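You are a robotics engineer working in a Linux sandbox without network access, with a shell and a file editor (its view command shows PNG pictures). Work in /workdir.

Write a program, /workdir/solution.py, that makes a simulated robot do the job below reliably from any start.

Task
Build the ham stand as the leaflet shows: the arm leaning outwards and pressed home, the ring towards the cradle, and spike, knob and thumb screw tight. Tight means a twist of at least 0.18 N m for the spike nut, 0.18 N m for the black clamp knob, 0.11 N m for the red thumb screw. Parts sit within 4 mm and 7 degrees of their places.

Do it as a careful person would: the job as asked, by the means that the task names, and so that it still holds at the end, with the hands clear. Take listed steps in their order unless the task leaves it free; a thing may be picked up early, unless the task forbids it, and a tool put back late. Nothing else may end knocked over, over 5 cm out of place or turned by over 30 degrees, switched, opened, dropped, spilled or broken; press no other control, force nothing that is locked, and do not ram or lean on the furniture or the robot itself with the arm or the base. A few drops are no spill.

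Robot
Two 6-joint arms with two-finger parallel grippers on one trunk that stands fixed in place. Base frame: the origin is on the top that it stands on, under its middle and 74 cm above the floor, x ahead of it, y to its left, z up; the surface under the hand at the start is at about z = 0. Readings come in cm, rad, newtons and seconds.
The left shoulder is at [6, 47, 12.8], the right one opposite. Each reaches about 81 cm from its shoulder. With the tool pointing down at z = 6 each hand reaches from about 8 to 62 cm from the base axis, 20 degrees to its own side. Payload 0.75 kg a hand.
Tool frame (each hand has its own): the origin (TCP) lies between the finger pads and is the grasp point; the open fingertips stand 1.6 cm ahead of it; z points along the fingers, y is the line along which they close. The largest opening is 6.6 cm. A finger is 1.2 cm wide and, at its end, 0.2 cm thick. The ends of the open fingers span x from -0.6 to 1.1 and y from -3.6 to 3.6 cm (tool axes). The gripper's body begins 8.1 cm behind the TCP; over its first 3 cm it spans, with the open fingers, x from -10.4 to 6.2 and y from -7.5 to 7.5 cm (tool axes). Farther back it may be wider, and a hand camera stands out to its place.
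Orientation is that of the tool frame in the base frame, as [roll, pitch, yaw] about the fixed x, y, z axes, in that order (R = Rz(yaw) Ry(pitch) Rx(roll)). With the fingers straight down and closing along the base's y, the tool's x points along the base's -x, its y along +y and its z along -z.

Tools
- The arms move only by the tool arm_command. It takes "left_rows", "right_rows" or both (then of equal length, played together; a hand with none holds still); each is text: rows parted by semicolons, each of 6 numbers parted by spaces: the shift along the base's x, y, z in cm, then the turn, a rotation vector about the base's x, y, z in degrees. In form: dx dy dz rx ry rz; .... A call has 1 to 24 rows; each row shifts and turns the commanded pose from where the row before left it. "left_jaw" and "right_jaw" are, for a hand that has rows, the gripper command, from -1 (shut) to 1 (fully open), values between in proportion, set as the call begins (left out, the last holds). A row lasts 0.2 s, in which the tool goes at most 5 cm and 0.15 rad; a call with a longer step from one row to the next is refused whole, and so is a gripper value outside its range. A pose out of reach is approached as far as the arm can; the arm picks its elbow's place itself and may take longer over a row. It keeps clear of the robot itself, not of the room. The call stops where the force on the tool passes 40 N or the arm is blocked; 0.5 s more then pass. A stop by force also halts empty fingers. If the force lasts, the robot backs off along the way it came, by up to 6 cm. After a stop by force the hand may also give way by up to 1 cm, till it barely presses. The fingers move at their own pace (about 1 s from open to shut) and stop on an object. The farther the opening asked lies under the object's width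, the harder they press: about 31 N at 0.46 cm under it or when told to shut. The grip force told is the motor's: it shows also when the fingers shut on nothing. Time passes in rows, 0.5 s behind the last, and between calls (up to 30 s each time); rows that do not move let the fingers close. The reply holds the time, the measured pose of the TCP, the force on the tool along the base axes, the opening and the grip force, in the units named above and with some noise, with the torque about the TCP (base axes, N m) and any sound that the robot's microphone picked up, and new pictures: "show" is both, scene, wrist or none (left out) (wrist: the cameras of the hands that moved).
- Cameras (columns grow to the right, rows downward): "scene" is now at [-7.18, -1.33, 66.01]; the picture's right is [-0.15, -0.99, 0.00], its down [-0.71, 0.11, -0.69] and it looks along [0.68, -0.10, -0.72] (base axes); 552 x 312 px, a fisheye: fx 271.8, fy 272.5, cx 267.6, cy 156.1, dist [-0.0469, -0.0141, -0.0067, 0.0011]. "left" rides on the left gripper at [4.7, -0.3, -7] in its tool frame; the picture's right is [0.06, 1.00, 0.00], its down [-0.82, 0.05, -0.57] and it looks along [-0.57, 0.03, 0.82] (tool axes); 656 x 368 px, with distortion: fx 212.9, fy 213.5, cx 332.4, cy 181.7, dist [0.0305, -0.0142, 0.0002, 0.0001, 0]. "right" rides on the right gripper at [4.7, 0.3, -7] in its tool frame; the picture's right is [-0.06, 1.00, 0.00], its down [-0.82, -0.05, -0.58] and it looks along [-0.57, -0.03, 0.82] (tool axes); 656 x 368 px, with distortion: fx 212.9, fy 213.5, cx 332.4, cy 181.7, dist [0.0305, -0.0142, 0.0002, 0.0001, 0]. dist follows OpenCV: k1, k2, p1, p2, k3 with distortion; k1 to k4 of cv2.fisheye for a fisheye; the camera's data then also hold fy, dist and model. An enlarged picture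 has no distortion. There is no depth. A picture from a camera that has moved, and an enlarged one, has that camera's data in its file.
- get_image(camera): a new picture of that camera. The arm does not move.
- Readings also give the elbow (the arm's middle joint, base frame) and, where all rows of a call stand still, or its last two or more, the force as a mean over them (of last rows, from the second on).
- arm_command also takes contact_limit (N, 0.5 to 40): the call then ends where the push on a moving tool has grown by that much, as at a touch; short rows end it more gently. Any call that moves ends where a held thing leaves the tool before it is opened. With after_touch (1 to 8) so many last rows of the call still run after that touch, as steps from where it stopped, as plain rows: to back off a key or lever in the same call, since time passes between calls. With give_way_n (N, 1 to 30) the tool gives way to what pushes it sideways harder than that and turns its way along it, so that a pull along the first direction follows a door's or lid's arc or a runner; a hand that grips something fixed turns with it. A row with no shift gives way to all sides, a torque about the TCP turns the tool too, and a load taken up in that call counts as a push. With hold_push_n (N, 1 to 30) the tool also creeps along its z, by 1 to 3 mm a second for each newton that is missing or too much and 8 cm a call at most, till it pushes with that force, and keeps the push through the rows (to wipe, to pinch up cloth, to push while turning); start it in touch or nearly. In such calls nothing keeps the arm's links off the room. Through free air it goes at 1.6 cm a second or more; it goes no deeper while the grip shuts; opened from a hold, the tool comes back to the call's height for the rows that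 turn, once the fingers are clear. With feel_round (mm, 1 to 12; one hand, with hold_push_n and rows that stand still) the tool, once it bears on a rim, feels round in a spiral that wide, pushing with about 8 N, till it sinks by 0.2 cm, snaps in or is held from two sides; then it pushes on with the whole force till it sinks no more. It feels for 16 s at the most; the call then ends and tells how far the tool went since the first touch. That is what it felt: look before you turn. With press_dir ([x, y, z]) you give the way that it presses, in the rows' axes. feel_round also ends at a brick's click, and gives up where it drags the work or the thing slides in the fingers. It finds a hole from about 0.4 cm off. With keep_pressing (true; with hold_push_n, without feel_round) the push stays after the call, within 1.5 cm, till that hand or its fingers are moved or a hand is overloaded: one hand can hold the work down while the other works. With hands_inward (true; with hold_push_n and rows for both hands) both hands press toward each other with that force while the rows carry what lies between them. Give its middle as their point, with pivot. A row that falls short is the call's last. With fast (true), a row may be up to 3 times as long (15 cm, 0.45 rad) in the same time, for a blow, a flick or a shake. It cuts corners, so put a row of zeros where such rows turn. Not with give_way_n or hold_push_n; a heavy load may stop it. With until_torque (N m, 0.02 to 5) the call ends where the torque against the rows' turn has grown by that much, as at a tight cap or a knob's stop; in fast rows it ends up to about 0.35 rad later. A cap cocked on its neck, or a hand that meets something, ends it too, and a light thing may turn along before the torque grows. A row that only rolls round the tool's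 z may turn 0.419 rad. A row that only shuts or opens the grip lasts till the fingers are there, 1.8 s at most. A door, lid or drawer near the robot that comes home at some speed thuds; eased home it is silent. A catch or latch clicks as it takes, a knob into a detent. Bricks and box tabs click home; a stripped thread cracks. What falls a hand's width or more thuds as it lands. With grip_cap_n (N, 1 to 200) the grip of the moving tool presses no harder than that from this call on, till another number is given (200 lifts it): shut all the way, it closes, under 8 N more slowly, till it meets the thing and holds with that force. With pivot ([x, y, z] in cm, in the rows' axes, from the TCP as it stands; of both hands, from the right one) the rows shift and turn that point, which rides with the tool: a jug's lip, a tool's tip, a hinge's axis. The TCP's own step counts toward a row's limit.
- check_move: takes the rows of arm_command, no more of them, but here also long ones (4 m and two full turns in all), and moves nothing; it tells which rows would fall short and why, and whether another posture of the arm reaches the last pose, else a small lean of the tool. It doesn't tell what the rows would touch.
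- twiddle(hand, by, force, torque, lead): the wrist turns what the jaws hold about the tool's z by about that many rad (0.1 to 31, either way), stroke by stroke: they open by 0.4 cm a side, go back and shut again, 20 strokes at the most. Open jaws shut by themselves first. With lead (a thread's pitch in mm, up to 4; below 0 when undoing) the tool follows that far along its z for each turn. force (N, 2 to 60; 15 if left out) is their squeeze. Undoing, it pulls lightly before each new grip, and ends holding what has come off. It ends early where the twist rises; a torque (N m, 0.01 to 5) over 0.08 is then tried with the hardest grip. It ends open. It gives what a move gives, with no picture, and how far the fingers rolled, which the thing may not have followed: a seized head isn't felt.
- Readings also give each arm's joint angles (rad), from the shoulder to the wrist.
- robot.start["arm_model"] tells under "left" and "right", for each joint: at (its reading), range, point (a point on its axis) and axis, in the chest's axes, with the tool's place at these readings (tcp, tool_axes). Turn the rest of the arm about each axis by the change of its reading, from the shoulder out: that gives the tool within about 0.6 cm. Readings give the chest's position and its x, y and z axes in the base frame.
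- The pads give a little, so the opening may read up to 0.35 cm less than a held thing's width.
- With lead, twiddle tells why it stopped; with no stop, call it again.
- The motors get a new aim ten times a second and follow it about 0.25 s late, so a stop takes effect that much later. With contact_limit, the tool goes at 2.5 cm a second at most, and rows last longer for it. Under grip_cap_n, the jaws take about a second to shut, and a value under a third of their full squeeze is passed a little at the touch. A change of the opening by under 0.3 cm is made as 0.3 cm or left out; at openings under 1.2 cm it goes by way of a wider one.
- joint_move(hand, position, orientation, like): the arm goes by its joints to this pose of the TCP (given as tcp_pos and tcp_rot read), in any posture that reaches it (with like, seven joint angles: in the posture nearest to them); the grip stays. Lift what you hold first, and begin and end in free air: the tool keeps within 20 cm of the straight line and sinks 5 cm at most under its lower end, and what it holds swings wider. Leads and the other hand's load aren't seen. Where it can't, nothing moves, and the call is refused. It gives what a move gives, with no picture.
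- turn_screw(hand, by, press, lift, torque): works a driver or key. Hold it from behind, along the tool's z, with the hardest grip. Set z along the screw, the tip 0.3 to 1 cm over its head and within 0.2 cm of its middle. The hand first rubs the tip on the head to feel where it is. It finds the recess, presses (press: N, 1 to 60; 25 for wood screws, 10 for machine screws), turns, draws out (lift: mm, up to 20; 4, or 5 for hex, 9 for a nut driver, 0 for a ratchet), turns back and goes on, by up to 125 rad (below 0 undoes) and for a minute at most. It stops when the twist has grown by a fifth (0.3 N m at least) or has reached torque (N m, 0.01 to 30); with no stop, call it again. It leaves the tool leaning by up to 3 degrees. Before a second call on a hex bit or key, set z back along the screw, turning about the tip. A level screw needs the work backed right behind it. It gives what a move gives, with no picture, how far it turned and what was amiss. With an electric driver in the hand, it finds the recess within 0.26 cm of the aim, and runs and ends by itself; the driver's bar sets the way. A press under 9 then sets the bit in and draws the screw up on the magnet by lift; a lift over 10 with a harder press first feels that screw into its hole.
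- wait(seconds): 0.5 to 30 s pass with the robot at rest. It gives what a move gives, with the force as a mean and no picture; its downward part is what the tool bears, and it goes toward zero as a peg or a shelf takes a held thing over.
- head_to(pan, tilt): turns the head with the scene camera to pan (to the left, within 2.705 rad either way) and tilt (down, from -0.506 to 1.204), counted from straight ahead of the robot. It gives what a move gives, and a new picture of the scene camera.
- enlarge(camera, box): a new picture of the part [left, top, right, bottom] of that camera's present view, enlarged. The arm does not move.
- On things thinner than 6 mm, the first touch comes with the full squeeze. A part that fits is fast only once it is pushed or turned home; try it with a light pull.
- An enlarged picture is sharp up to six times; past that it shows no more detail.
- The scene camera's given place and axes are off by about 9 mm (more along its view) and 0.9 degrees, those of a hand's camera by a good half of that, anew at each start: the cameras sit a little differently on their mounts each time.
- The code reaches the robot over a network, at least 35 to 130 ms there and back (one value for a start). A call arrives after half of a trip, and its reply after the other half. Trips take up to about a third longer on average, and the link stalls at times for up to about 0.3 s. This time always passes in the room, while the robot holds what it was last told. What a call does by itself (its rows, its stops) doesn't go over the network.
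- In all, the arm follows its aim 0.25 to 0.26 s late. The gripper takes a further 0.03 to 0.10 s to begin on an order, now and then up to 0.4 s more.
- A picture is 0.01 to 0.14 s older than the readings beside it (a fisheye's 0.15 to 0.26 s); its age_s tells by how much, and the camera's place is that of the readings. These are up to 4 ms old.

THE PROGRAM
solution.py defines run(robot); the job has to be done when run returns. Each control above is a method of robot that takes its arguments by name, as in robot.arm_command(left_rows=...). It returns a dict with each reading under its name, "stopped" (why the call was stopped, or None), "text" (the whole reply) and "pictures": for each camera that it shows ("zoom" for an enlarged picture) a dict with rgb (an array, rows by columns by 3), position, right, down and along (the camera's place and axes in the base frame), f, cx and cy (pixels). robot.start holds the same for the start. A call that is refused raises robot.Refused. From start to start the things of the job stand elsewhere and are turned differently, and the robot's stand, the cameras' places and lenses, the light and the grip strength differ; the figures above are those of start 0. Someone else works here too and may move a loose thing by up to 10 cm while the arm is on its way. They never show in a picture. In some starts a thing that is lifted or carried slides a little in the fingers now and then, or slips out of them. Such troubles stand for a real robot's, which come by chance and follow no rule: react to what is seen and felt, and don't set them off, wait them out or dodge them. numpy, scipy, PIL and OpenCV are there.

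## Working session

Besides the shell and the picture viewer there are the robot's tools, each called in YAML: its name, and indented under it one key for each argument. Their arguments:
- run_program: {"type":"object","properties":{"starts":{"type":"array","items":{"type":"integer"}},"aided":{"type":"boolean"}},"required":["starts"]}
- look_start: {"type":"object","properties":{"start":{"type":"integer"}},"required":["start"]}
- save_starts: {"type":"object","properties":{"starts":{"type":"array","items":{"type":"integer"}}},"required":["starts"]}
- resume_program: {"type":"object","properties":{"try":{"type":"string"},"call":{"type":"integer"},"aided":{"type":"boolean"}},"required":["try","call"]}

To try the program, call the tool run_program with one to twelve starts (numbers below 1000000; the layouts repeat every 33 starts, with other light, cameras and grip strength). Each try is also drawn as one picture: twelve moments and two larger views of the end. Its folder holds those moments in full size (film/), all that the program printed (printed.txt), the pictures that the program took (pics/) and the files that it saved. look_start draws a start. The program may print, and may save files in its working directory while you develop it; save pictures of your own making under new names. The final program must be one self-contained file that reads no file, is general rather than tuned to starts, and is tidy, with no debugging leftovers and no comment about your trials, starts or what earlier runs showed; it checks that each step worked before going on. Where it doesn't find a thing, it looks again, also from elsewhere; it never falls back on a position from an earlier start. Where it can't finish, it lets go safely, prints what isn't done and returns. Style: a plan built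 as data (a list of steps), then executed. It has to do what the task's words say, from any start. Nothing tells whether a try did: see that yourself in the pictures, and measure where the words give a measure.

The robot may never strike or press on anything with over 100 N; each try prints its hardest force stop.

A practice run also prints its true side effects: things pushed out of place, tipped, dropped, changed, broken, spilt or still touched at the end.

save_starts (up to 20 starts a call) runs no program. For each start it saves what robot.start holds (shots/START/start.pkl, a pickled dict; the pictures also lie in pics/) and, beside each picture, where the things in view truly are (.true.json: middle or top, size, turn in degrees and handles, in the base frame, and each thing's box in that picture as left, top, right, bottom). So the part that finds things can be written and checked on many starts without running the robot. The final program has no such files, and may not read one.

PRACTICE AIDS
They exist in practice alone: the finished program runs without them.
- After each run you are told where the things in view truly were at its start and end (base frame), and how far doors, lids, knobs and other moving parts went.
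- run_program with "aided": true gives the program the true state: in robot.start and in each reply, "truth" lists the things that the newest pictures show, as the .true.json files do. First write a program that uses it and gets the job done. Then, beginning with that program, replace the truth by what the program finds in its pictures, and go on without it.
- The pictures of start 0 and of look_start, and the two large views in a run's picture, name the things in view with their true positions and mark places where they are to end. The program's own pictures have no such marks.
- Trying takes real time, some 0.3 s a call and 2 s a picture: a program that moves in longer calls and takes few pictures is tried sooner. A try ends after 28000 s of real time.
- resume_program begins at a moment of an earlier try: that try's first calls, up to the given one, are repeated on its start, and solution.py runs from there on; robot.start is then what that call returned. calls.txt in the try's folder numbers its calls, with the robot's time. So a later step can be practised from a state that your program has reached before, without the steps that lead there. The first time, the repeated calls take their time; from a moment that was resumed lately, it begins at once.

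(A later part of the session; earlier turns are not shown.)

```bash
cd /workdir && cat src/45_kinematics.py src/50_parts.py
```

```text
# ---------------------------------------------------------------- kinematics
# Joints: pan, shoulder, elbow, forearm roll, wrist bend, tool roll. At zero the arm points straight up.

SIDES = {'left': 1, 'right': -1}
JOINT_AXES = (Z, Y, Y, Z, Y, Z)
UPPER_ARM, FOREARM, WRIST = 30.585, 30.0, 20.0
LINKS = (0.0, 0.0, UPPER_ARM, FOREARM, 0.0, WRIST)
LOWEST = np.array([-2.2, -1.45, 0.33, -1.9, 0.3, -2.95])
HIGHEST = np.array([2.2, 1.36, 2.8, 1.9, 2.13, 2.95])
LENS = shift(4.7, 0, -7)


def shoulder(side):
    return np.array([6.0, 47.0 * SIDES[side], 12.8])


def spins(axis, angles):
    """Poses turned about one axis by each of the angles."""
    angles = np.asarray(angles, float)[..., None, None]
    skew = np.pad(np.cross(np.eye(3), axis), (0, 1))
    return np.eye(4) + np.sin(angles) * skew + (1 - np.cos(angles)) * (skew @ skew)


def frames(side, joints):
    """The frame behind each joint; the last is the tool's. Joints may be stacked."""
    result = [pose(shoulder(side))]
    for index, (link, axis) in enumerate(zip(LINKS, JOINT_AXES)):
        result.append(result[-1] @ shift(z=link) @ spins(axis, joints[..., index]))
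    return result[1:]


def joints_for(side, tools):
    """The joints that give a tool pose, elbow up. Poses may be stacked."""
    wrist = tools[..., :3, 3] - WRIST * tools[..., :3, 2] - shoulder(side)
    pan = np.arctan2(wrist[..., 1], wrist[..., 0])
    cosine = (np.sum(wrist ** 2, axis=-1) - UPPER_ARM ** 2 - FOREARM ** 2) / (2 * UPPER_ARM * FOREARM)
    elbow = np.arccos(np.clip(cosine, -1, 1))
    lift = (np.arctan2(np.hypot(wrist[..., 0], wrist[..., 1]), wrist[..., 2])
            - np.arctan2(FOREARM * np.sin(elbow), UPPER_ARM + FOREARM * np.cos(elbow)))
    rest = spins(Y, -lift - elbow) @ spins(Z, -pan) @ tools
    return np.stack([pan, lift, elbow, np.arctan2(rest[..., 1, 2], rest[..., 0, 2]),
                     np.arccos(np.clip(rest[..., 2, 2], -1, 1)),
                     np.arctan2(rest[..., 2, 1], -rest[..., 2, 0])], axis=-1)


def leeway(joints):
    """How far the joints are from the nearest end of their range; below zero they are beyond it."""
    return np.minimum(joints - LOWEST, HIGHEST - joints).min(axis=-1)


def arm_chain(side, joints):
    """The chain from the table to the true tool, with the errors of foot, joints and wrist."""
    chain = [pose(shoulder(side)), side + ' foot']
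    for index, (link, axis) in enumerate(zip(LINKS, JOINT_AXES)):
        chain += [side + ' play'] * (index == 5)
        chain += [shift(z=link) @ spins(axis, joints[..., index]), f'{side} {index}']
    return chain


# The hand in its tool frame. A finger's sections: z, far x, near x, inner y, outer y (from the pad).
WIDEST, TIP, PAD_X = 6.6, 1.6, 0.2
FINGER = ((-8.1, -2.6, 1.4, 0.9, 4.2), (-4.0, -2.25, 2.3, 0.55, 3.3), (TIP, -0.55, 0.9, 0.0, 0.2))
PALM = loft([oblong(9, 8, -24), oblong(16.8, 15, -15, -2.0), oblong(16.8, 15, -11, -2.0), oblong(10.6, 15, -8.1, 0.9)])
CAMERA = loft([oblong(3.0, 4.4, -8.1, 4.9), oblong(1.6, 4.4, -6.8, 5.0)])
FINGER_LINES = np.array([
    [(0.83, 0.0, 1.57), (-0.18, 0.0, 1.57)], [(0.83, 0.0, 1.57), (0.83, 0.18, 1.57)],
    [(-0.18, 0.0, 1.57), (-2.5, 0.647, -4.83)], [(0.83, 0.0, 1.57), (1.708, 0.57, -3.23)],
    [(0.83, 0.176, 1.57), (1.486, 1.961, -2.03)], [(2.243, 1.1, -4.13), (2.307, 2.0, -4.13)]])


def finger_edges(opening):
    lines = FINGER_LINES + Y * opening / 2
    return wire(np.r_[lines, lines * [1, -1, 1]])


def finger(sign):
    return loft([oblong(near - far, outer - inner, z, (near + far) / 2, sign * (outer + inner) / 2)
                 for z, far, near, inner, outer in FINGER])


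FINGERS = {sign: finger(sign) for sign in (1, -1)}
FINGER_CLOUDS = {sign: shape.cloud(0.7) for sign, shape in FINGERS.items()}
PALM_CLOUD = (PALM + CAMERA).cloud(1.8)


def hand_cloud(opening):
    return np.vstack([PALM_CLOUD] + [cloud + Y * sign * opening / 2 for sign, cloud in FINGER_CLOUDS.items()])


def hand_corners(opening):
    return np.unique(np.vstack([PALM.points, CAMERA.points]
                               + [shape.points + Y * sign * opening / 2 for sign, shape in FINGERS.items()]), axis=0)


# ---------------------------------------------------------------- the kit

@dataclass
class Grasp:
    tool: np.ndarray    # in the part's frame
    width: float
    cost: float
    square: bool        # the tool's z lies on the part's axis

    @property
    def opening(self):
        return min(WIDEST, self.width + 1.5)


def pinches(point, across, width, tilts, bites, cost=0.0, down=-Z):
    """Grasps that close along across on a point, which lies a bite behind the fingertips.

    They come along down, turned about the closing line by each tilt (in degrees)."""
    across, result = unit(np.array(across, float)), []
    for sign, tilt, bite in product((1, -1), tilts, bites):
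        along = rot(across * tilt * DEG) @ down
        axes = np.c_[np.cross(sign * across, along), sign * across, along]
        square = bool(along @ Z < -0.999 and np.hypot(*point[:2]) < 0.01)
        tool = pose(point + axes @ [0 if square else -PAD_X, 0, bite - TIP], axes)
        result.append(Grasp(tool, width, cost + 2 * (max(bites) - bite), square))
    return result


@dataclass
class Kind:
    shape: Shape
    boxes: list
    colour: str
    rests: tuple = (Z,)     # the part's directions that may point up when it lies on the table, likeliest first
    turns: int = 1          # in how many turns about its z it looks the same
    grasps: list = field(default_factory=list)
    leans: tuple = ()       # by how many degrees it may be taken askew, so that it tips up as the fingers shut
    rescues: tuple = ()     # grasps that serve only to right it when it has fallen over
    topples: tuple = ()     # its directions that may then point up as it is let go

    def __post_init__(self):
        self.cloud = self.shape.cloud(max(0.7, self.shape.radius / 14))
        self.grasps = [grasp for grasp in self.grasps if distances(self.boxes, apply(grasp.tool, PALM_CLOUD)).min() > 1.5]
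        self.hull = self.shape.cloud(max(1.0, self.shape.radius / 4))
        self.round = self.turns > 4
        self.spins = spins(Z, np.arange(self.turns) * 2 * np.pi / self.turns)

    def rest(self, up, position=(0, 0), yaw=0.0):
        """Its pose on the table, with its middle over the position."""
        axes = rot(Z * yaw) @ (rot(X * np.pi) if up @ Z < -0.999 else swing(up, Z))
        middle = axes @ self.shape.centre
        return pose(np.r_[position - middle[:2], -(self.shape.points @ axes[2]).min()], axes)

    def settled(self, place):
        """Its pose on the table that is nearest to the given one."""
        place, up = min(product(place @ self.spins, self.rests), key=lambda pair: -(pair[0][2, :3] @ pair[1]).round(6))
        level = swing(place[:3, :3] @ up, Z) @ place[:3, :3] @ self.rest(up)[:3, :3].T
        return self.rest(up, apply(place, self.shape.centre)[:2], heading(level[:, 0]))

    def yaws(self, up, step):
        """The turns on the table that differ from each other."""
        return np.arange(0, 2 * np.pi / (self.turns if abs(up[2]) > 0.9 else 1) - 1e-6, step)


def rolled(axis, *degrees):
    """The directions that point up when a part has rolled this far about one of its axes."""
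    return tuple(rot(-axis * angle * DEG) @ Z for angle in degrees)


def stud(neck, bottom, shoulder, top):
    return (loft([oblong(neck, neck, bottom), oblong(neck, neck, shoulder - 0.12),
                  oblong(neck - 0.17, neck - 0.17, shoulder)])
            + lathe([(0.395, shoulder), (0.395, top - 0.29), (0.235, top)], 20))


def bored(radius, height, bore, chamfer):
    return lathe([(radius, 0), (radius, height), (bore + chamfer, height), (bore, height - chamfer), (bore, 0)],
                 closed=True)


def plate(length, width, thickness, hole, x=0.0):
    return loft([oblong(length, width, 0, x), oblong(length, width, thickness, x),
                 oblong(hole, hole, thickness), oblong(hole, hole, 0)], closed=True)


def arm_side(y, inset):
    """The wooden arm's bowed outline at this y, drawn in by the rounding of its edges."""
    share = np.linspace(0, 1, 11)
    bow, z = 4 * share * (1 - share), inset + share * (ARM_TOP - 2 * inset)
    back, front = -2.1 + 2.78 * share - 0.137 * bow, 2.08 + 2.2 * share - 0.905 * bow
    return np.r_[np.c_[back + inset, np.full(11, y), z], np.c_[front - inset, np.full(11, y), z][::-1]]


def rounded_block(length, width, bottom, top, radius):
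    angles = np.linspace(0, np.pi / 2, 4)
    corners = [(corner, rot(Z * (angle + index * np.pi / 2)) @ X)
               for index, corner in enumerate(oblong(length - 2 * radius, width - 2 * radius, 0)) for angle in angles]
    levels = ([(angle, bottom + radius * (1 - np.cos(angle))) for angle in angles]
              + [(angle, top - radius * (1 - np.cos(angle))) for angle in angles[::-1]])
    return loft([[corner + radius * np.sin(angle + 0.01) * outwards + z * Z for corner, outwards in corners]
                 for angle, z in levels])


STUD_X, SOCKET_X, PLATE_TOP, SHANK_TOP, STUD_TOP, SOCKET_TOP = -11.0, 13.5, 2.3, 5.46, 6.55, 4.55
ARM_X, ARM_EDGE, ARM_TOP, NECK_TOP, ARM_STUD_TOP, TENON = 2.48, 1.8, 12.2, 12.82, 14.88, 2.25
LEAD = 0.125 / (2 * np.pi)      # how far a thread advances for each rad
BOSS_X, BOSS_TOP, SCREW_SHAFT, HOLDER_TOP = -5.5, 8.58, 1.87, 2.4
DISH_RADIUS, DISH_TOP, DISH_FLOOR, SPACER_TOP, CRADLE_TOP, RING_TOP, WASHER_TOP = 5.45, 1.9, 0.4, 2.0, 0.8, 0.78, 0.87
WING = shift(0, 2.818, 0.783) @ turn(X * 0.841) @ shift(y=2.33)
WINGS = (WING, turn(Z * np.pi) @ WING)
BAND = shift(BOSS_X, 0, 4.1) @ turn(Y * np.pi / 2)
AROUND, SIDEWAYS, COARSE, NEAR_TOP = range(-180, 180, 5), range(-140, 141, 5), range(-140, 141, 10), range(-35, 36, 5)
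BOARD = shift(-9.6) @ turn(Y * 30 * DEG)
FITTINGS = stud(1.0, PLATE_TOP, SHANK_TOP, STUD_TOP).moved(shift(STUD_X)) + loft(
    [oblong(4.26, 3.66, PLATE_TOP), oblong(4.26, 3.66, SOCKET_TOP), oblong(3.48, 2.88, SOCKET_TOP),
     oblong(3.08, 2.48, SOCKET_TOP - 0.5), oblong(3.08, 2.48, PLATE_TOP)], closed=True).moved(shift(SOCKET_X))

KINDS = {
    'leaflet': Kind(
        block(0.3, 42, 0.2, 30.5).moved(BOARD), [box(3, 44, 0, 31.5, 0.2, BOARD), box(8, 43, 0, 20, 6)], 'pale'),
    'base': Kind(
        block(38, 15, 0.5, PLATE_TOP) + block(1, 1, 0, 0.5) + FITTINGS,
        [box(38, 15, 0, PLATE_TOP), drum(0.6, 0, STUD_TOP, STUD_X), box(4.3, 3.7, 0, SOCKET_TOP, SOCKET_X)], 'grey',
        grasps=[grasp for x, z, across, width in ((STUD_X, 4.6, X, 1.0), (STUD_X, 4.6, Y, 1.0), (SOCKET_X, 4.1, X, 4.26),
                                                  (SOCKET_X, 4.1, Y, 3.66))
                for grasp in pinches((x, 0, z), across, width, range(-45, 46, 5), (1.0,))]),
    'holder': Kind(
        block(12, 7, 0, HOLDER_TOP) + loop(oblong(3.11, 2.51, HOLDER_TOP, -2.5)) + loop(oblong(0.92, 0.92, HOLDER_TOP, 4.2)),
        [box(12, 7, 0, HOLDER_TOP)], 'grey'),
    'dish': Kind(
        lathe([(DISH_RADIUS, 0), (DISH_RADIUS, DISH_TOP), (5.14, DISH_TOP), (5.14, 0.8), (5.04, 0.6), (4.84, 0.47),
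               (4.54, DISH_FLOOR), (0.775, DISH_FLOOR), (0.775, 0)], 48, True),
        [drum(DISH_RADIUS, 0, DISH_FLOOR)]
        + [box(0.45, 2.8, 0, DISH_TOP, 5.22, turn(Z * angle * DEG)) for angle in range(0, 360, 30)], 'grey', (Z, -Z), 24,
        pinches((5.3, 0, 1.5), X, 0.3, NEAR_TOP, (0.7, 0.45))),
    'spacer': Kind(
        bored(2.1, SPACER_TOP, 0.785, 0.09), [drum(2.1, 0, SPACER_TOP)], 'black', (Z, Y), 24,
        pinches((0, 0, 1.2), X, 4.2, SIDEWAYS, (0.8, 0.5))),
    'cradle': Kind(
        sum((block(5, 4.66, -0.41, 0).moved(wing) for wing in WINGS), plate(5, 5.63, CRADLE_TOP, 1.074)),
        [box(5, 5.7, 0, CRADLE_TOP)] + [box(5, 4.7, -0.41, 0, frame=wing) for wing in WINGS], 'grey', (Z, X, -Z), 2,
        pinches((0, 0, 0.5), X, 5.0, NEAR_TOP, (0.35, 0.15)),
        rescues=(*pinches((0, 0, 0.4), X, 5.0, range(125, 181, 5), (0.8,)),
                 *pinches((2.0, 0, 0.4), Z, CRADLE_TOP, NEAR_TOP, (0.7,), down=-X)),
        topples=rolled(Y, 45) + rolled(X, 90)),
    'nut': Kind(
        lathe([(0.54, 0), (1.3, 0), (1.3, 1.5), (0.91, 1.5), (0.12, 4.04), (0.001, 4.04), (0.001, 1), (0.41, 1),
               (0.41, 0.13)], 24, True),
        [drum(1.3, 0, 1.5), drum(0.6, 0, 4.0)], 'grey', (Y, Z, *rolled(X, 115)), 24,
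        pinches((0, 0, 0.9), X, 2.5, SIDEWAYS, (0.65, 0.4))),
    'arm': Kind(
        loft([oblong(2.6, 2.0, -TENON), oblong(3.0, 2.4, 0.2 - TENON), oblong(3.0, 2.4, 0)])
        + loft([arm_side(y, inset) for y, inset in ((-1.7, 0.25), (-1.61, 0.09), (-1.45, 0), (1.45, 0), (1.61, 0.09),
                                                    (1.7, 0.25))])
        + stud(1.19, ARM_TOP, NECK_TOP, ARM_STUD_TOP).moved(shift(ARM_X)),
        [box(3, 2.4, -TENON, 0), box(4.3, 3.4, 0, 4, 0.05), box(3.6, 3.4, 4, 8.2, 0.6), box(4.5, 3.4, 8.2, ARM_TOP, 2.05),
         drum(0.6, ARM_TOP, ARM_STUD_TOP, ARM_X)], 'gold', (Y, -Y) + rolled(Y, -101, 80), 1,
        [grasp for x, z, slope, width, tilts, bites, cost in (
            (0.87, 6.8, 0.225, 3.0, SIDEWAYS, (1.2, 0.7), 0), (0.31, 3.7, 0.136, 3.35, COARSE, (0.9,), 4),
            (1.79, 10.2, 0.315, 3.12, COARSE, (0.9,), 4), (0, -1.05, 0, 3.0, COARSE, (0.7,), 12))
         for grasp in pinches((x, 0, z), X - slope * Z, width, tilts, bites, cost, unit(-Z - slope * X))]
        + pinches((2.2, 0, 11.0), Y, 3.4, NEAR_TOP, (1.0,)) + pinches((0.87, 0, 6.8), Y, 3.4, COARSE, (0.9,), 2),
        (-20, -10, 10, 20)),
    'ring': Kind(
        plate(8.7, 3.21, RING_TOP, 1.265, -2.55)
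        + lathe([(3.5, -0.905), (3.5, 0.905), (3.1, 0.905), (3.1, -0.905)], closed=True).moved(BAND)
        + lathe([(0.945, 7.4), (0.945, BOSS_TOP), (0.595, BOSS_TOP), (0.447, BOSS_TOP - 0.15), (0.447, 7.4)], 24,
                True).moved(shift(BOSS_X)),
        [box(8.7, 3.2, 0, RING_TOP, -2.55), drum(3.5, -0.91, 0.91, frame=BAND), drum(0.95, 7, BOSS_TOP, BOSS_X)],
        'grey', rolled(X, 0, 59, -59, 129, -129) + rolled(Y, -93, 126), 1,
        pinches((BOSS_X, 0, 7.8), X, 1.85, NEAR_TOP, (1.2,), 6.0)
        + [grasp for grasp in pinches((-1.7, 0, 0.4), Y, 3.2, range(-30, 1, 5), (0.3,)) if grasp.tool[0, 0] > 0],
        leans=(-15, 15),
        rescues=(*(grasp for way in rolled(X, *range(-90, 91, 15)) if way @ Z < 0.9
                   for grasp in pinches(BAND[:3, 3] + 3.3 * way, X, 1.81, (0,), (0.9,), down=-way)),
                 *pinches((1.2, 0, 0.4), Z, RING_TOP, NEAR_TOP, (0.7,), down=-X),
                 *pinches((-5.8, 0, 0.2), Y, 3.2, range(-130, -84, 5), (0.6,))),
        topples=rolled(X, 0, 59, -59) + rolled(Y, -35, 55)),
    'washer': Kind(
        bored(1.35, WASHER_TOP, 0.465, 0.085), [drum(1.35, 0, WASHER_TOP)], 'gold', (Z, Y), 24,
        pinches((0, 0, 0.5), X, 2.7, SIDEWAYS, (0.35, 0.15))),
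    'knob': Kind(
        lathe([(1.31, 0), (1.56, 0.82), (1.7, 1.3), (1.7, 2.18), (1.58, 2.41), (1.13, 2.77)]),
        [drum(1.7, 0, 2.75)], 'black', (Z, Y, -Z, *rolled(X, 73)), 24,
        pinches((0, 0, 1.75), X, 3.4, AROUND, (0.8, 0.4))),
    'screw': Kind(
        rounded_block(3.4, 1.0, 2.45, 4.03, 0.29) + lathe([(0.845, SCREW_SHAFT), (0.845, 2.45)], 24)
        + lathe([(0.25, 0), (0.387, 0.2), (0.387, SCREW_SHAFT)], 16),
        [box(3.4, 1.0, 2.45, 4.0), drum(0.85, SCREW_SHAFT, 2.6), drum(0.4, 0, 2)], 'red', rolled(X, 103, 180), 2,
        pinches((0, 0, 3.3), X, 3.4, AROUND, (0.55, 0.3, 0.1))
        + pinches((0, 0, 0.9), X, 0.78, range(-20, 21, 10), (0.6,), 6, -Y)
        + pinches((0, 0, 2.02), Z, 4.04, range(-10, 11, 10), (0.2, 0.1), 14, -Y)),
}


@dataclass
class Seat:
    """Where a part goes on its carrier. It meets the carrier at the first of its gates, and narrows at the others."""
    carrier: str
    place: np.ndarray
    gates: tuple
    slack: float = 0.3      # how far over its place it may be let go
    torque: float = 0.0     # for a thread: the twist that makes it tight
    squeeze: float = 0.0    # and a grip that slips before it can strip


def on_stud(z, gates=(STUD_TOP, SHANK_TOP), **more):
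    return Seat('base', shift(STUD_X, 0, z), tuple(gate - z for gate in gates), **more)


def on_arm(z, gates=(ARM_STUD_TOP,), **more):
    return Seat('arm', shift(ARM_X, 0, z), tuple(gate - z for gate in gates), **more)


SEATS = {
    'dish': on_stud(PLATE_TOP),
    'spacer': on_stud(PLATE_TOP + DISH_FLOOR),
    'cradle': on_stud(PLATE_TOP + DISH_FLOOR + SPACER_TOP),
    'nut': on_stud(PLATE_TOP + DISH_FLOOR + SPACER_TOP + CRADLE_TOP, (STUD_TOP,), torque=0.18, squeeze=40),
    'arm': Seat('base', shift(SOCKET_X, 0, SOCKET_TOP), (TENON,), 0.8),
    'ring': on_arm(ARM_TOP, (ARM_STUD_TOP, NECK_TOP)),
    'washer': on_arm(ARM_TOP + RING_TOP, slack=1.6),
    'knob': on_arm(ARM_TOP + RING_TOP + WASHER_TOP, torque=0.18, squeeze=18),
    'screw': Seat('ring', shift(BOSS_X, 0, BOSS_TOP - SCREW_SHAFT), (SCREW_SHAFT,), torque=0.11, squeeze=11),
}
LODGINGS = {        # where a part can be stood to be taken anew
    'screw': [Seat('holder', shift(4.2, 0, HOLDER_TOP - SCREW_SHAFT) @ turn(Z * yaw * DEG), (SCREW_SHAFT,), 1.0)
              for yaw in range(0, 180, 15)],
    'arm': [Seat('holder', shift(-2.5, 0, HOLDER_TOP) @ turn(Z * yaw), (TENON,), 0.8) for yaw in (0, np.pi)],
}
INLETS = {          # where a threaded part stays by itself before it is screwed in
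    'screw': [Seat('ring', shift(BOSS_X, 0, BOSS_TOP - 1.05) @ turn(Z * yaw * DEG), (1.05,), 0.4)
              for yaw in range(0, 180, 15)],
}
PRESSES = pinches((1.75, 0, ARM_TOP), Y, 0.3, range(-40, 41, 5), (0,))      # the fingertips astride the arm's stud
```

```bash
cd /workdir && cat src/55_world.py src/60_hand.py
```

```text
# ---------------------------------------------------------------- the world

class Trouble(Exception):
    """A step has not gone as it should. The named thing, if any, has to be looked at anew."""

    def __init__(self, text, name=None):
        super().__init__(text)
        self.name = name


class Lost(Trouble):
    def __init__(self, name):
        super().__init__(f'the {name} is not where it should be', name)


class Bump(Trouble):
    def __init__(self, side, reason):
        super().__init__(f'the {side} hand was stopped: {reason}')


def rod(a, b, radius):
    return drum(radius, -radius / 2, np.linalg.norm(b - a) + radius / 2, frame=pose(a, swing(Z, b - a)))


ROBOT_BOXES = ([drum(5.5, 0, 6.5), drum(4, 0, 11), rod(10 * Z, np.array([-9, 0, 62]), 2.8)]
               + [drum(radius, 0, top, frame=pose(shoulder(side) * [1, 1, 0]))
                  for side in SIDES for radius, top in ((10.3, 3.5), (7.5, 16))])
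ROBOT_SHAPES = ([lathe([(5.5, 0), (5.5, 6), (3.6, 11)], 12),
                 lathe([(2.8, 0), (2.8, 22)], 8).moved(pose(10 * Z, swing(Z, Z - 0.5 * X)))]
                + [(lathe([(10.5, 0), (10.5, 3.5), (7.5, 8), (7.5, 16)], 12) + block(14, 11, 0, 9, -10))
                   .moved(pose(shoulder(side) * [1, 1, 0])) for side in SIDES])
TABLE = box(400, 400, -10, 0)
PLAY = spread(0.07, 0.2 * DEG)


class World:
    """Where the hands and the things are believed to be, and how much room there is between them."""

    def __init__(self):
        self.belief = Belief()
        self.joints, self.openings = {}, {}
        self.carrier = {}           # for each thing: the hand or thing that it rides on, or None for the table
        self.seats = {}             # for each thing that sits on another: the seat
        self.fast = set()           # the parts that are pressed home or clamped
        self.last_seen = {}         # for each thing that has strayed since it was last taken: where it was
        self.table, self.walls = None, []
        self.wary = False           # the step in hand has gone wrong before, so other ways are to be tried
        self.random = np.random.default_rng(0)
        self.belief.put('scene', np.eye(4), spread((0.9, 0.9, 1.5), 0.9 * DEG))
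        for side in SIDES:
            self.belief.put(side + ' foot', np.eye(4), spread(0.5, 0.5 * DEG))
            self.belief.put(side + ' play', np.eye(4), PLAY)
            self.belief.put(side + ' lens', np.eye(4), spread(0.7, 0.6 * DEG))
            for index, (axis, error) in enumerate(zip(JOINT_AXES, (0.8, 0.5, 0.5, 2.0, 2.0, 2.0))):
                self.belief.put(f'{side} {index}', np.eye(4), spread(0.04, (0.1 + error * axis) * DEG))

    def chain(self, name):
        if name is None:
            return []
        if name in SIDES:
            return arm_chain(name, self.joints[name])
        return self.chain(self.carrier[name]) + [name]

    def place(self, name):
        return self.belief.locate(self.chain(name))

    def held_by(self, side):
        return next((name for name, carrier in self.carrier.items() if carrier == side), None)

    def lay(self, name, place, sideways, yaw, tilt=0.3 * DEG):
        """Notes that a thing lies on the table."""
        self.carrier[name] = None
        self.belief.put(name, place, spread((sideways, sideways, 0.03 + tilt), (tilt, tilt, yaw), inv(place)))

    def stand_at(self, table):
        """Notes the table's top. Walls run along its far edge and a little way off its right one."""
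        frame, half, _ = self.table = table
        self.walls = [box(10, 400, -10, 200, half[0] + 5, frame), box(10, 400, -10, 200, half[1] + 21, frame @ turn(-Z * np.pi / 2))]

    def inland(self, points):
        """How far points are from the table's edge."""
        frame, half, _ = self.table
        return (half[:2] - np.abs(apply(inv(frame), points)[:, :2])).min(axis=1)

    def middle(self, name):
        return apply(self.place(name), KINDS[name].shape.centre)

    def forget(self, name):
        """Drops a thing that is not where it was believed to be, and all that rides on it."""
        if name in self.carrier:
            for rider in [rider for rider, carrier in self.carrier.items() if carrier == name]:
                self.forget(rider)
            self.last_seen[name] = self.middle(name)
            del self.carrier[name]
            self.seats.pop(name, None)

    def root(self, name):
        """The thing on the table, or the hand, that a thing rides on in the end."""
        return name if name in SIDES or self.carrier[name] is None else self.root(self.carrier[name])

    def take(self, name, side, planned):
        """Notes that a hand has shut on a thing, which centres and squares it between the fingers."""
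        twist = gap(inv(self.place(side)) @ self.place(name) @ inv(planned), np.eye(4)) * [1, 0, 1, 0, 1, 0]
        self.seats.pop(name, None)
        self.last_seen.pop(name, None)
        self.carrier[name] = side
        self.belief.put(name, nudge(np.eye(4), twist) @ planned, 0.0)
        self.belief.loosen(name, self.slip(name, (0.15, 0.08, 0.15), (3, 4, 3)))

    def slip(self, name, shifts=(0.1, 0.02, 0.1), degrees=(0.7, 2, 0.7)):
        """The covariance of a held thing's moves between the fingertips."""
        in_hand = self.belief.poses[name]
        lever = np.block([[np.eye(3), np.cross(np.eye(3), in_hand[:3, 3] - Z).T], [np.zeros((3, 3)), np.eye(3)]])
        lever = np.kron(np.eye(2), in_hand[:3, :3].T) @ lever
        return lever @ spread(shifts, np.array(degrees) * DEG) @ lever.T

    def mishap(self, name):
        """The covariance of what a slip, a knock or a jam may have done to a thing."""
        if self.carrier[name] in SIDES:
            return self.slip(name, (0.5, 0.05, 0.5), (4, 12, 4))
        if name in self.seats and name in self.fast:
            return spread(0.05, np.array([0.7, 0.7, 2]) * DEG)
        if name in self.seats and self.seats[name].torque:
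            return spread((0.06, 0.06, 0.5), np.array([2, 2, 20]) * DEG)
        if name in self.seats:
            return spread((0.15, 0.15, 0.8), np.array([3, 3, 2] if name == 'arm' else [6, 6, 12]) * DEG)
        rise, tilt = (0.7, 14) if name in self.last_seen and name in SEATS else (0.03, 1)      # it may lean on something
        yaw = 40 / (1 + KINDS[name].shape.radius / 2)
        return spread((0.8, 0.8, rise), np.array([tilt, tilt, yaw]) * DEG, inv(self.place(name)))

    def seat(self, name, seat, spin=np.eye(4), doubt=spread(0.06, 1.5 * DEG)):
        self.carrier[name], self.seats[name] = seat.carrier, seat
        self.fast.discard(name)
        self.belief.put(name, seat.place @ spin, doubt)

    def thread(self, name, place):
        """Notes that a part stands on its thread, about as high and as far turned as in this pose."""
        place = inv(self.seat_place(SEATS[name])) @ place
        self.seat(name, SEATS[name], shift(z=place[2, 3]) @ turn(Z * heading(place[:3, 0])),
                  spread((0.03, 0.03, 0.1), np.array([1.5, 1.5, 4]) * DEG))

    def make_fast(self):
        """Notes that nothing that has been built so far can move any more."""
        self.fast = {name for name, seat in self.seats.items() if seat is SEATS[name]}

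    def seat_place(self, seat):
        return self.place(seat.carrier) @ seat.place

    def off_seat(self, name):
        """The twist by which a part is off its seat, in the seat's frame."""
        return gap(inv(self.seats[name].place) @ self.belief.poses[name], np.eye(4))

    def may_sag(self):
        """Until the knob holds it down, the ring's weight tips it over the arm's edge, and it lifts the washer."""
        tipping = np.r_[ARM_EDGE * Z, -Y] * 12 * DEG
        self.seat('ring', SEATS['ring'], shift(-ARM_EDGE) @ turn(-Y * 16 * DEG) @ shift(ARM_EDGE),
                  spread(0.1, 1.5 * DEG) + np.outer(tipping, tipping))
        if 'washer' in self.seats:
            self.seat('washer', SEATS['washer'], shift(z=0.5), spread((0.06, 0.06, 0.6), 8 * DEG))

    def arm_boxes(self, side):
        links = frames(side, self.joints[side])
        tool, points = links[5], [link[:3, 3] for link in links]
        return [rod(points[1], points[2], 5.0), rod(points[2], points[3], 3.5), rod(points[3], apply(tool, -11 * Z), 4.5),
                box(16.8, 15, -15, -8, -2, tool), box(4.8, self.openings[side] + 7, -8, TIP, frame=tool)]

    def boxes(self, name):
        if name not in self.carrier:
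            return []
        place = self.place(name)
        return [(place @ frame, half, radius) for frame, half, radius in KINDS[name].boxes]

    def obstacles(self, side=None, ignore=()):
        """All that the arm of this side has to keep clear of; without a side, all but the arms."""
        things = [name for name, carrier in self.carrier.items() if name not in ignore and (not side or carrier != side)]
        return (ROBOT_BOXES + self.walls + [part for name in things for part in self.boxes(name)]
                + [part for other in SIDES if side not in (None, other) for part in self.arm_boxes(other)])

    def shapes(self, without):
        """All that can hide a thing from a camera."""
        result = [KINDS[name].shape.moved(self.place(name)) for name in self.carrier if name != without]
        for side in SIDES:
            tool, points = self.place(side), [link[:3, 3] for link in frames(side, self.joints[side])]
            result += [shape.moved(tool @ shift(y=sign * self.openings[side] / 2)) for sign, shape in FINGERS.items()]
            result.append(PALM.moved(tool @ shift(z=-1)))
            for a, b in zip([points[0] * [1, 1, 0]] + points[1:3], points[1:4]):
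                result.append(lathe([(4, 0), (4, np.linalg.norm(b - a))], 6).moved(pose(a, swing(Z, b - a))))
        return result


class Space:
    """The free room of one arm, with a given opening and load, among obstacles that stand still."""

    def __init__(self, side, boxes, opening, load=np.zeros((0, 3))):
        self.side, self.boxes = side, boxes
        self.points = np.r_[hand_cloud(opening), load]
        self.margins = np.r_[np.full(len(PALM_CLOUD), 0.5), np.full(len(self.points) - len(PALM_CLOUD), 0.1)]
        self.margins[len(self.points) - len(load):] = -0.1

    def room(self, joints):
        """How far the arm is from coming too near anything (3 cm at most)."""
        links = frames(self.side, joints)
        upper, elbow, wrist = (links[index][:3, 3] for index in (1, 2, 3))
        bones = np.r_[np.linspace(upper, elbow, 11)[6:], np.linspace(elbow, wrist, 11)]
        points = apply(links[5], self.points)
        middle = apply(links[5], -8 * Z)
        gaps = distances(self.boxes, np.r_[[middle], bones])
        near = gaps[:, 0] <= max(np.linalg.norm(points - middle, axis=1).max() + 3.5, gaps[:, 0].min())
        hand = distances([part for part, chosen in zip(self.boxes, near) if chosen], points)
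        return min(3.0, gaps[:, 1:].min() - 5.0, (hand - self.margins).min())

    def passable(self, corners, margin):
        """Whether the arm keeps the margin along straight joint moves; near its ends less will do."""
        path = subdivide(self.side, corners, 1.5, 0.1)
        moves = np.r_[0, np.cumsum(np.abs(np.diff(path, axis=0)) @ [40, 40, 40, 20, 20, 8])]
        wanted = np.minimum(margin, np.minimum(min(self.room(path[0]), margin) + 0.1 * moves,
                                               min(self.room(path[-1]), margin) + 0.1 * (moves[-1] - moves))) - 0.15
        order = np.argsort(np.arange(len(path)) % 5, kind='stable')
        return all(self.room(path[index]) >= wanted[index] for index in order)

    def ascent(self, joints, height, drift=np.zeros(3)):
        """Corners that lift the hand's lowest point to this height, drawn in as far as the reach demands."""
        tool = frames(self.side, joints)[5]
        rise = max(0.0, height - apply(tool, self.points)[:, 2].min())
        inwards = unit((shoulder(self.side) - apply(tool, -WRIST * Z)) * [1, 1, 0])
        shares = np.linspace(0, 1, int(rise / 5.8) + 2)[1:]
        for pull in (0, 2, 4, 7, 11, 16, 22, -4, -8):
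            corners = joints_for(self.side, np.array([pose(share * rise * (Z + drift) + share ** 2 * pull * inwards) @ tool
                                                      for share in shares]))
            if (leeway(corners).min() > min(0.0, leeway(joints)) - 0.01
                    and np.abs(np.diff(corners, axis=0, prepend=[joints])).max() < 1.5):
                return list(corners)
        return [joints]

    def ways(self, start, goal):
        """Corners to try between start and goal: none, then ever higher ones, then detours chosen by chance."""
        heights, random = (4, 7, 10, 14, 19, 25, 31), np.random.default_rng(0)
        yield []
        for height in heights:
            yield self.ascent(start, height) + self.ascent(goal, height)[::-1]
        while True:
            height = random.choice(heights[2:])
            up, down = (self.ascent(end, height, random.normal(0, 0.3, 3) * [1, 1, 0]) for end in (start, goal))
            between = (up[-1] + down[-1]) / 2 + random.normal(0, [0.25, 0.35, 0.35, 0.2, 0.2, 0.5])
            yield up + [np.clip(between, LOWEST, HIGHEST)] * random.integers(2) + down[::-1]

    def route(self, start, goal, margin, high):
        """The corners of a free way from start to goal, as low as it can be unless it is to be high."""
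        for share, count in ((1.0, 60), (0.5, 160), (0.1, 160)):
            for way in islice(self.ways(start, goal), 3 * (high and share == 1), count):
                if self.passable([start, *way, goal], share * margin):
                    return [*way, goal]
        raise Trouble(f'the {self.side} hand has no free way')


def subdivide(side, corners, step, angle):
    """Joints along straight joint moves, so close that the tool goes a step or turns an angle at most."""
    path = [corners[0]]
    for start, end in zip(corners, corners[1:]):
        tools = frames(side, np.linspace(start, end, 13))[5]
        shifts = np.linalg.norm(np.diff(tools[:, :3, 3], axis=0), axis=1)
        turns = np.linalg.norm(np.diff(tools[:, :3, :3], axis=0), axis=(1, 2)) / np.sqrt(2)
        count = int(12 * max(shifts.max() / step, turns.max() / angle) + 0.999)
        path.extend(np.linspace(start, end, count + 1)[1:])


# ---------------------------------------------------------------- moving a hand

LEVERS = np.array([40, 40, 35, 20, 20, 5])      # about how far each joint is from what it moves


def loads(side, joints):
    """The lever with which the hand's weight acts on each joint."""
    links = frames(side, joints)
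    hand = (links[5] @ [0, 0, -12, 1])[..., :3]
    return np.stack([np.sum(np.cross(Z, hand - link[..., :3, 3]) * (link[..., :3, :3] @ axis), axis=-1)
                     for link, axis in zip(links, JOINT_AXES)], axis=-1)


def dead_band(side, joints):
    """How far friction lets each joint trail its aim."""
    return ([1.6, 0, 7.8, 3.4, 3.6, 1.7] + np.abs(loads(side, joints)) * [0, 0.285, 0, 0, 0, 0]) / 1000


def sag(side, joints):
    """How far weight draws each joint beyond what its motor is told."""
    return loads(side, joints) * [0, 0.42, 0.15, 0.87, 0.74, 0] / 1000


class Hand:
    """Moves one arm. Joint values are as the robot reads them; tool poses are the true ones."""

    def __init__(self, robot, world, side, pair):
        self.robot, self.world, self.side, self.pair = robot, world, side, pair
        self.read(robot.start)
        self.aim = self.joints      # what the motors are told
        self.goal = self.joints     # where that is meant to bring them
        self.bias = np.zeros(6)     # what an aim that is set outright has been found to lack
        self.before, self.heading = self.joints, np.zeros((1, 6))

    def read(self, reply):
        self.reply = reply
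        self.told = pose(reply[self.side + '_tcp_pos'],
                         Rotation.from_euler('xyz', reply[self.side + '_tcp_rot']).as_matrix())
        joints = joints_for(self.side, self.told)
        way = np.abs(joints - self.world.joints.get(self.side, joints)) @ LEVERS
        self.world.belief.fade(self.side + ' play', np.exp(-way / 150), PLAY)
        self.world.joints[self.side] = self.joints = joints
        self.world.openings[self.side] = self.opening = reply[self.side + '_opening']

    @property
    def tool(self):
        return self.world.place(self.side)

    def miss(self, tool):
        """How far the TCP is from that of a tool pose."""
        return np.linalg.norm(gap(tool, self.tool)[:3])

    def twist(self):
        """The torque with which the hand turns a thing clockwise."""
        return -self.told[:3, 2] @ self.reply[self.side + '_ft_torque']

    def joints_to(self, tools):
        """The readings at which the true tool has these poses."""
        ideal = joints = joints_for(self.side, np.array([self.leant(tool) for tool in tools]))
        for _ in range(4):
            reached = joints_for(self.side, self.world.belief.locate(arm_chain(self.side, joints)))
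            joints = joints + wrap(ideal - reached)
            joints[..., 2] = np.maximum(joints[..., 2], 0.12)
        return joints

    def send(self, rows, opening=None, **options):
        """One call with these twists as its rows. Returns why the robot stopped, if it did."""
        if opening is not None:
            options[self.side + '_jaw'] = float(np.clip(2 * opening / WIDEST - 1, -1, 1))
        options[self.side + '_rows'] = '; '.join(
            ' '.join(f'{value:.4f}' for value in row / np.repeat([1, DEG], 3)) for row in rows)
        return self.heed(self.robot.arm_command(**options), 'hold_push_n' in options)

    def heed(self, reply, yielded=False):
        for hand in self.pair.values():
            hand.read(reply)
            if reply['stopped'] or hand is self and yielded:
                hand.aim = hand.goal = hand.joints
        held = self.world.held_by(self.side)
        if held and 'left the tool' in (reply['stopped'] or ''):
            self.world.forget(held)
            raise Trouble(f'the {held} has slipped out of the fingers')
        return reply['stopped']

    def command(self, aims, **options):
        """Moves the motors' aim through these joint values."""
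        aims = subdivide(self.side, [self.aim, *aims], 4.6, 0.42 if options.get('fast') else 0.145)
        tools = frames(self.side, aims - sag(self.side, aims))[5]
        rows = [gap(b, a) for a, b in zip(tools, tools[1:])]
        for first in range(0, len(rows), 24):
            if self.send(rows[first:first + 24], **options):
                return self.reply['stopped']
        self.aim = aims[-1]
        return None

    def drive(self, path, **options):
        """Goes along joint values with each joint's aim one dead band ahead of it."""
        rates = np.diff(path, axis=0, prepend=[self.goal])
        self.before, self.heading = self.joints, np.clip(rates * LEVERS / 0.01, -1, 1)
        self.goal = path[-1]
        return self.command(path + dead_band(self.side, path) * self.heading, **options)

    def tally(self):
        """After a free move: works out from the readings where the aim has got to."""
        way, band = np.sign(self.heading[-1]), dead_band(self.side, self.joints)
        self.aim = np.where((self.joints - self.before) * way > 0.001, self.joints + band * way,
                            np.clip(self.aim, self.joints - band, self.joints + band))
        self.goal = self.joints

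    def follow(self, corners, **options):
        """Goes through free air, in stretches after each of which the drift is taken out."""
        path = subdivide(self.side, [self.goal, *corners], 3.3, 0.35 if options.get('fast') else 0.13)[1:]
        for stretch in np.split(path, [cut for cut in range(len(path) - 3, 1, -16)][::-1]):
            stopped = self.drive(stretch, **options) if len(stretch) else None
            if stopped:
                raise Bump(self.side, stopped)
            self.tally()

    def leant(self, tool):
        """A tool pose, leant towards the shoulder as far as it takes to bring it within reach."""
        origin = self.world.belief.locate([pose(shoulder(self.side)), self.side + ' foot'])[:3, 3]
        for _ in range(50):
            wrist = apply(tool, -WRIST * Z)
            if np.linalg.norm(wrist - origin) < UPPER_ARM + FOREARM - 0.4:
                return tool
            tool = nudge(tool, np.r_[0, 0, 0, 0.01 * unit(np.cross(wrist - tool[:3, 3], origin - wrist))])
        raise Trouble(f'the {self.side} hand cannot reach so far')

    def line(self, tool, step):
        """The joints along a straight line to a tool pose."""
        start = self.world.belief.locate(arm_chain(self.side, self.goal))
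        twist = gap(tool, start)
        count = int(max(np.linalg.norm(twist[:3]) / step, np.linalg.norm(twist[3:]) / 0.1)) + 1
        path = self.joints_to([nudge(start, twist * share) for share in np.linspace(0, 1, count + 1)[1:]])
        if np.abs(np.diff(path, axis=0, prepend=[self.goal])).max() > 0.7:
            raise Trouble(f'the {self.side} hand cannot follow a straight line here')
        return path

    def slide(self, tool, **options):
        self.follow(self.line(tool, 1.5), **options)

    def push(self, tool, step=0.5, **options):
        """Aims at a tool pose that it may be kept from reaching."""
        return self.drive(self.line(tool, step), **options)

    def feel_round(self):
        self.send(np.zeros((3, 6)), hold_push_n=6, feel_round=3, press_dir=[0, 0, -1])

    def hop(self, joints):
        """A short move through free air. It sets the motors' aim outright, which is truer than shifting it."""
        way = np.sign(joints - self.joints) * (np.abs(joints - self.joints) * LEVERS > 0.03)
        aim = joints + dead_band(self.side, joints) * way
        told = frames(self.side, aim + self.bias - sag(self.side, aim))[5]
        try:
            stopped = self.heed(self.robot.joint_move(
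                hand=self.side, position=told[:3, 3].tolist(), like=self.reply[self.side + '_joint angles'],
                orientation=Rotation.from_matrix(told[:3, :3]).as_euler('xyz').tolist()))
        except self.robot.Refused:
            self.follow([joints])
            return
        if stopped:
            raise Bump(self.side, stopped)
        lack = 0.4 * np.clip(joints - self.joints, -0.012, 0.012) * np.abs(way)
        self.bias, self.aim, self.goal = np.clip(self.bias + lack, -0.015, 0.015), aim - lack, self.joints

    def settle(self, tool, point=None, within=0.08, tries=5):
        """Corrects until a point that rides with the tool is where it would be at this tool pose."""
        point = tool[:3, 3] if point is None else point
        for _ in range(tries):
            miss = apply(self.tool @ inv(tool), point) - point
            if np.all(np.abs(miss) < within) and np.linalg.norm(gap(tool, self.tool)[3:]) < 1.0 * DEG:
                break
            path = self.line(tool, 1.5)
            if len(path) == 1 and leeway(path[0]) > -0.02:
                self.hop(path[0])
            else:
                self.follow(path)

    def jaw(self, opening, **options):
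        """Opens or shuts the fingers. A stop by force halts them, so they are told again."""
        for _ in range(3):
            if not self.send([np.zeros(6)], opening, **options):
                return

    def space(self, ignore=(), opening=None):
        held = self.world.held_by(self.side)
        load = apply(self.world.belief.poses[held], KINDS[held].cloud) if held else np.zeros((0, 3))
        return Space(self.side, [TABLE] + self.world.obstacles(self.side, ignore), opening or self.opening, load)

    def back_off(self):
        """Leaves a tight place: empty fingers go back the way they came, a load goes up."""
        away = shift(z=3) @ self.tool if self.world.held_by(self.side) else self.tool @ shift(z=-3)
        space, joints = self.space(), joints_for(self.side, np.array([self.tool, away]))
        if space.room(joints[0]) < min(0.4, space.room(joints[1]) - 0.1) and leeway(joints[1]) > -0.1:
            self.slide(away)

    def travel(self, tool, opening=None, margin=1.5):
        """Goes to a tool pose by a free way. The fingers take the new opening as soon as there is room for it."""
        start, goal = joints_for(self.side, self.tool), joints_for(self.side, tool)
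        wide, final = self.space(opening=max(self.opening, opening or 0)), self.space(opening=opening)
        path = subdivide(self.side, [start, *wide.route(start, goal, margin, self.world.wary)], 3.0, 0.12)
        clear = next((index for index, joints in enumerate(path) if not opening or final.room(joints) > 0.8), len(path) - 1)
        path = self.joints_to(frames(self.side, path)[5])
        self.follow(path[1:clear + 1])
        self.follow(path[clear + 1:], opening=opening)
        if opening and abs(self.opening - opening) > 0.35:
            self.jaw(opening)
```

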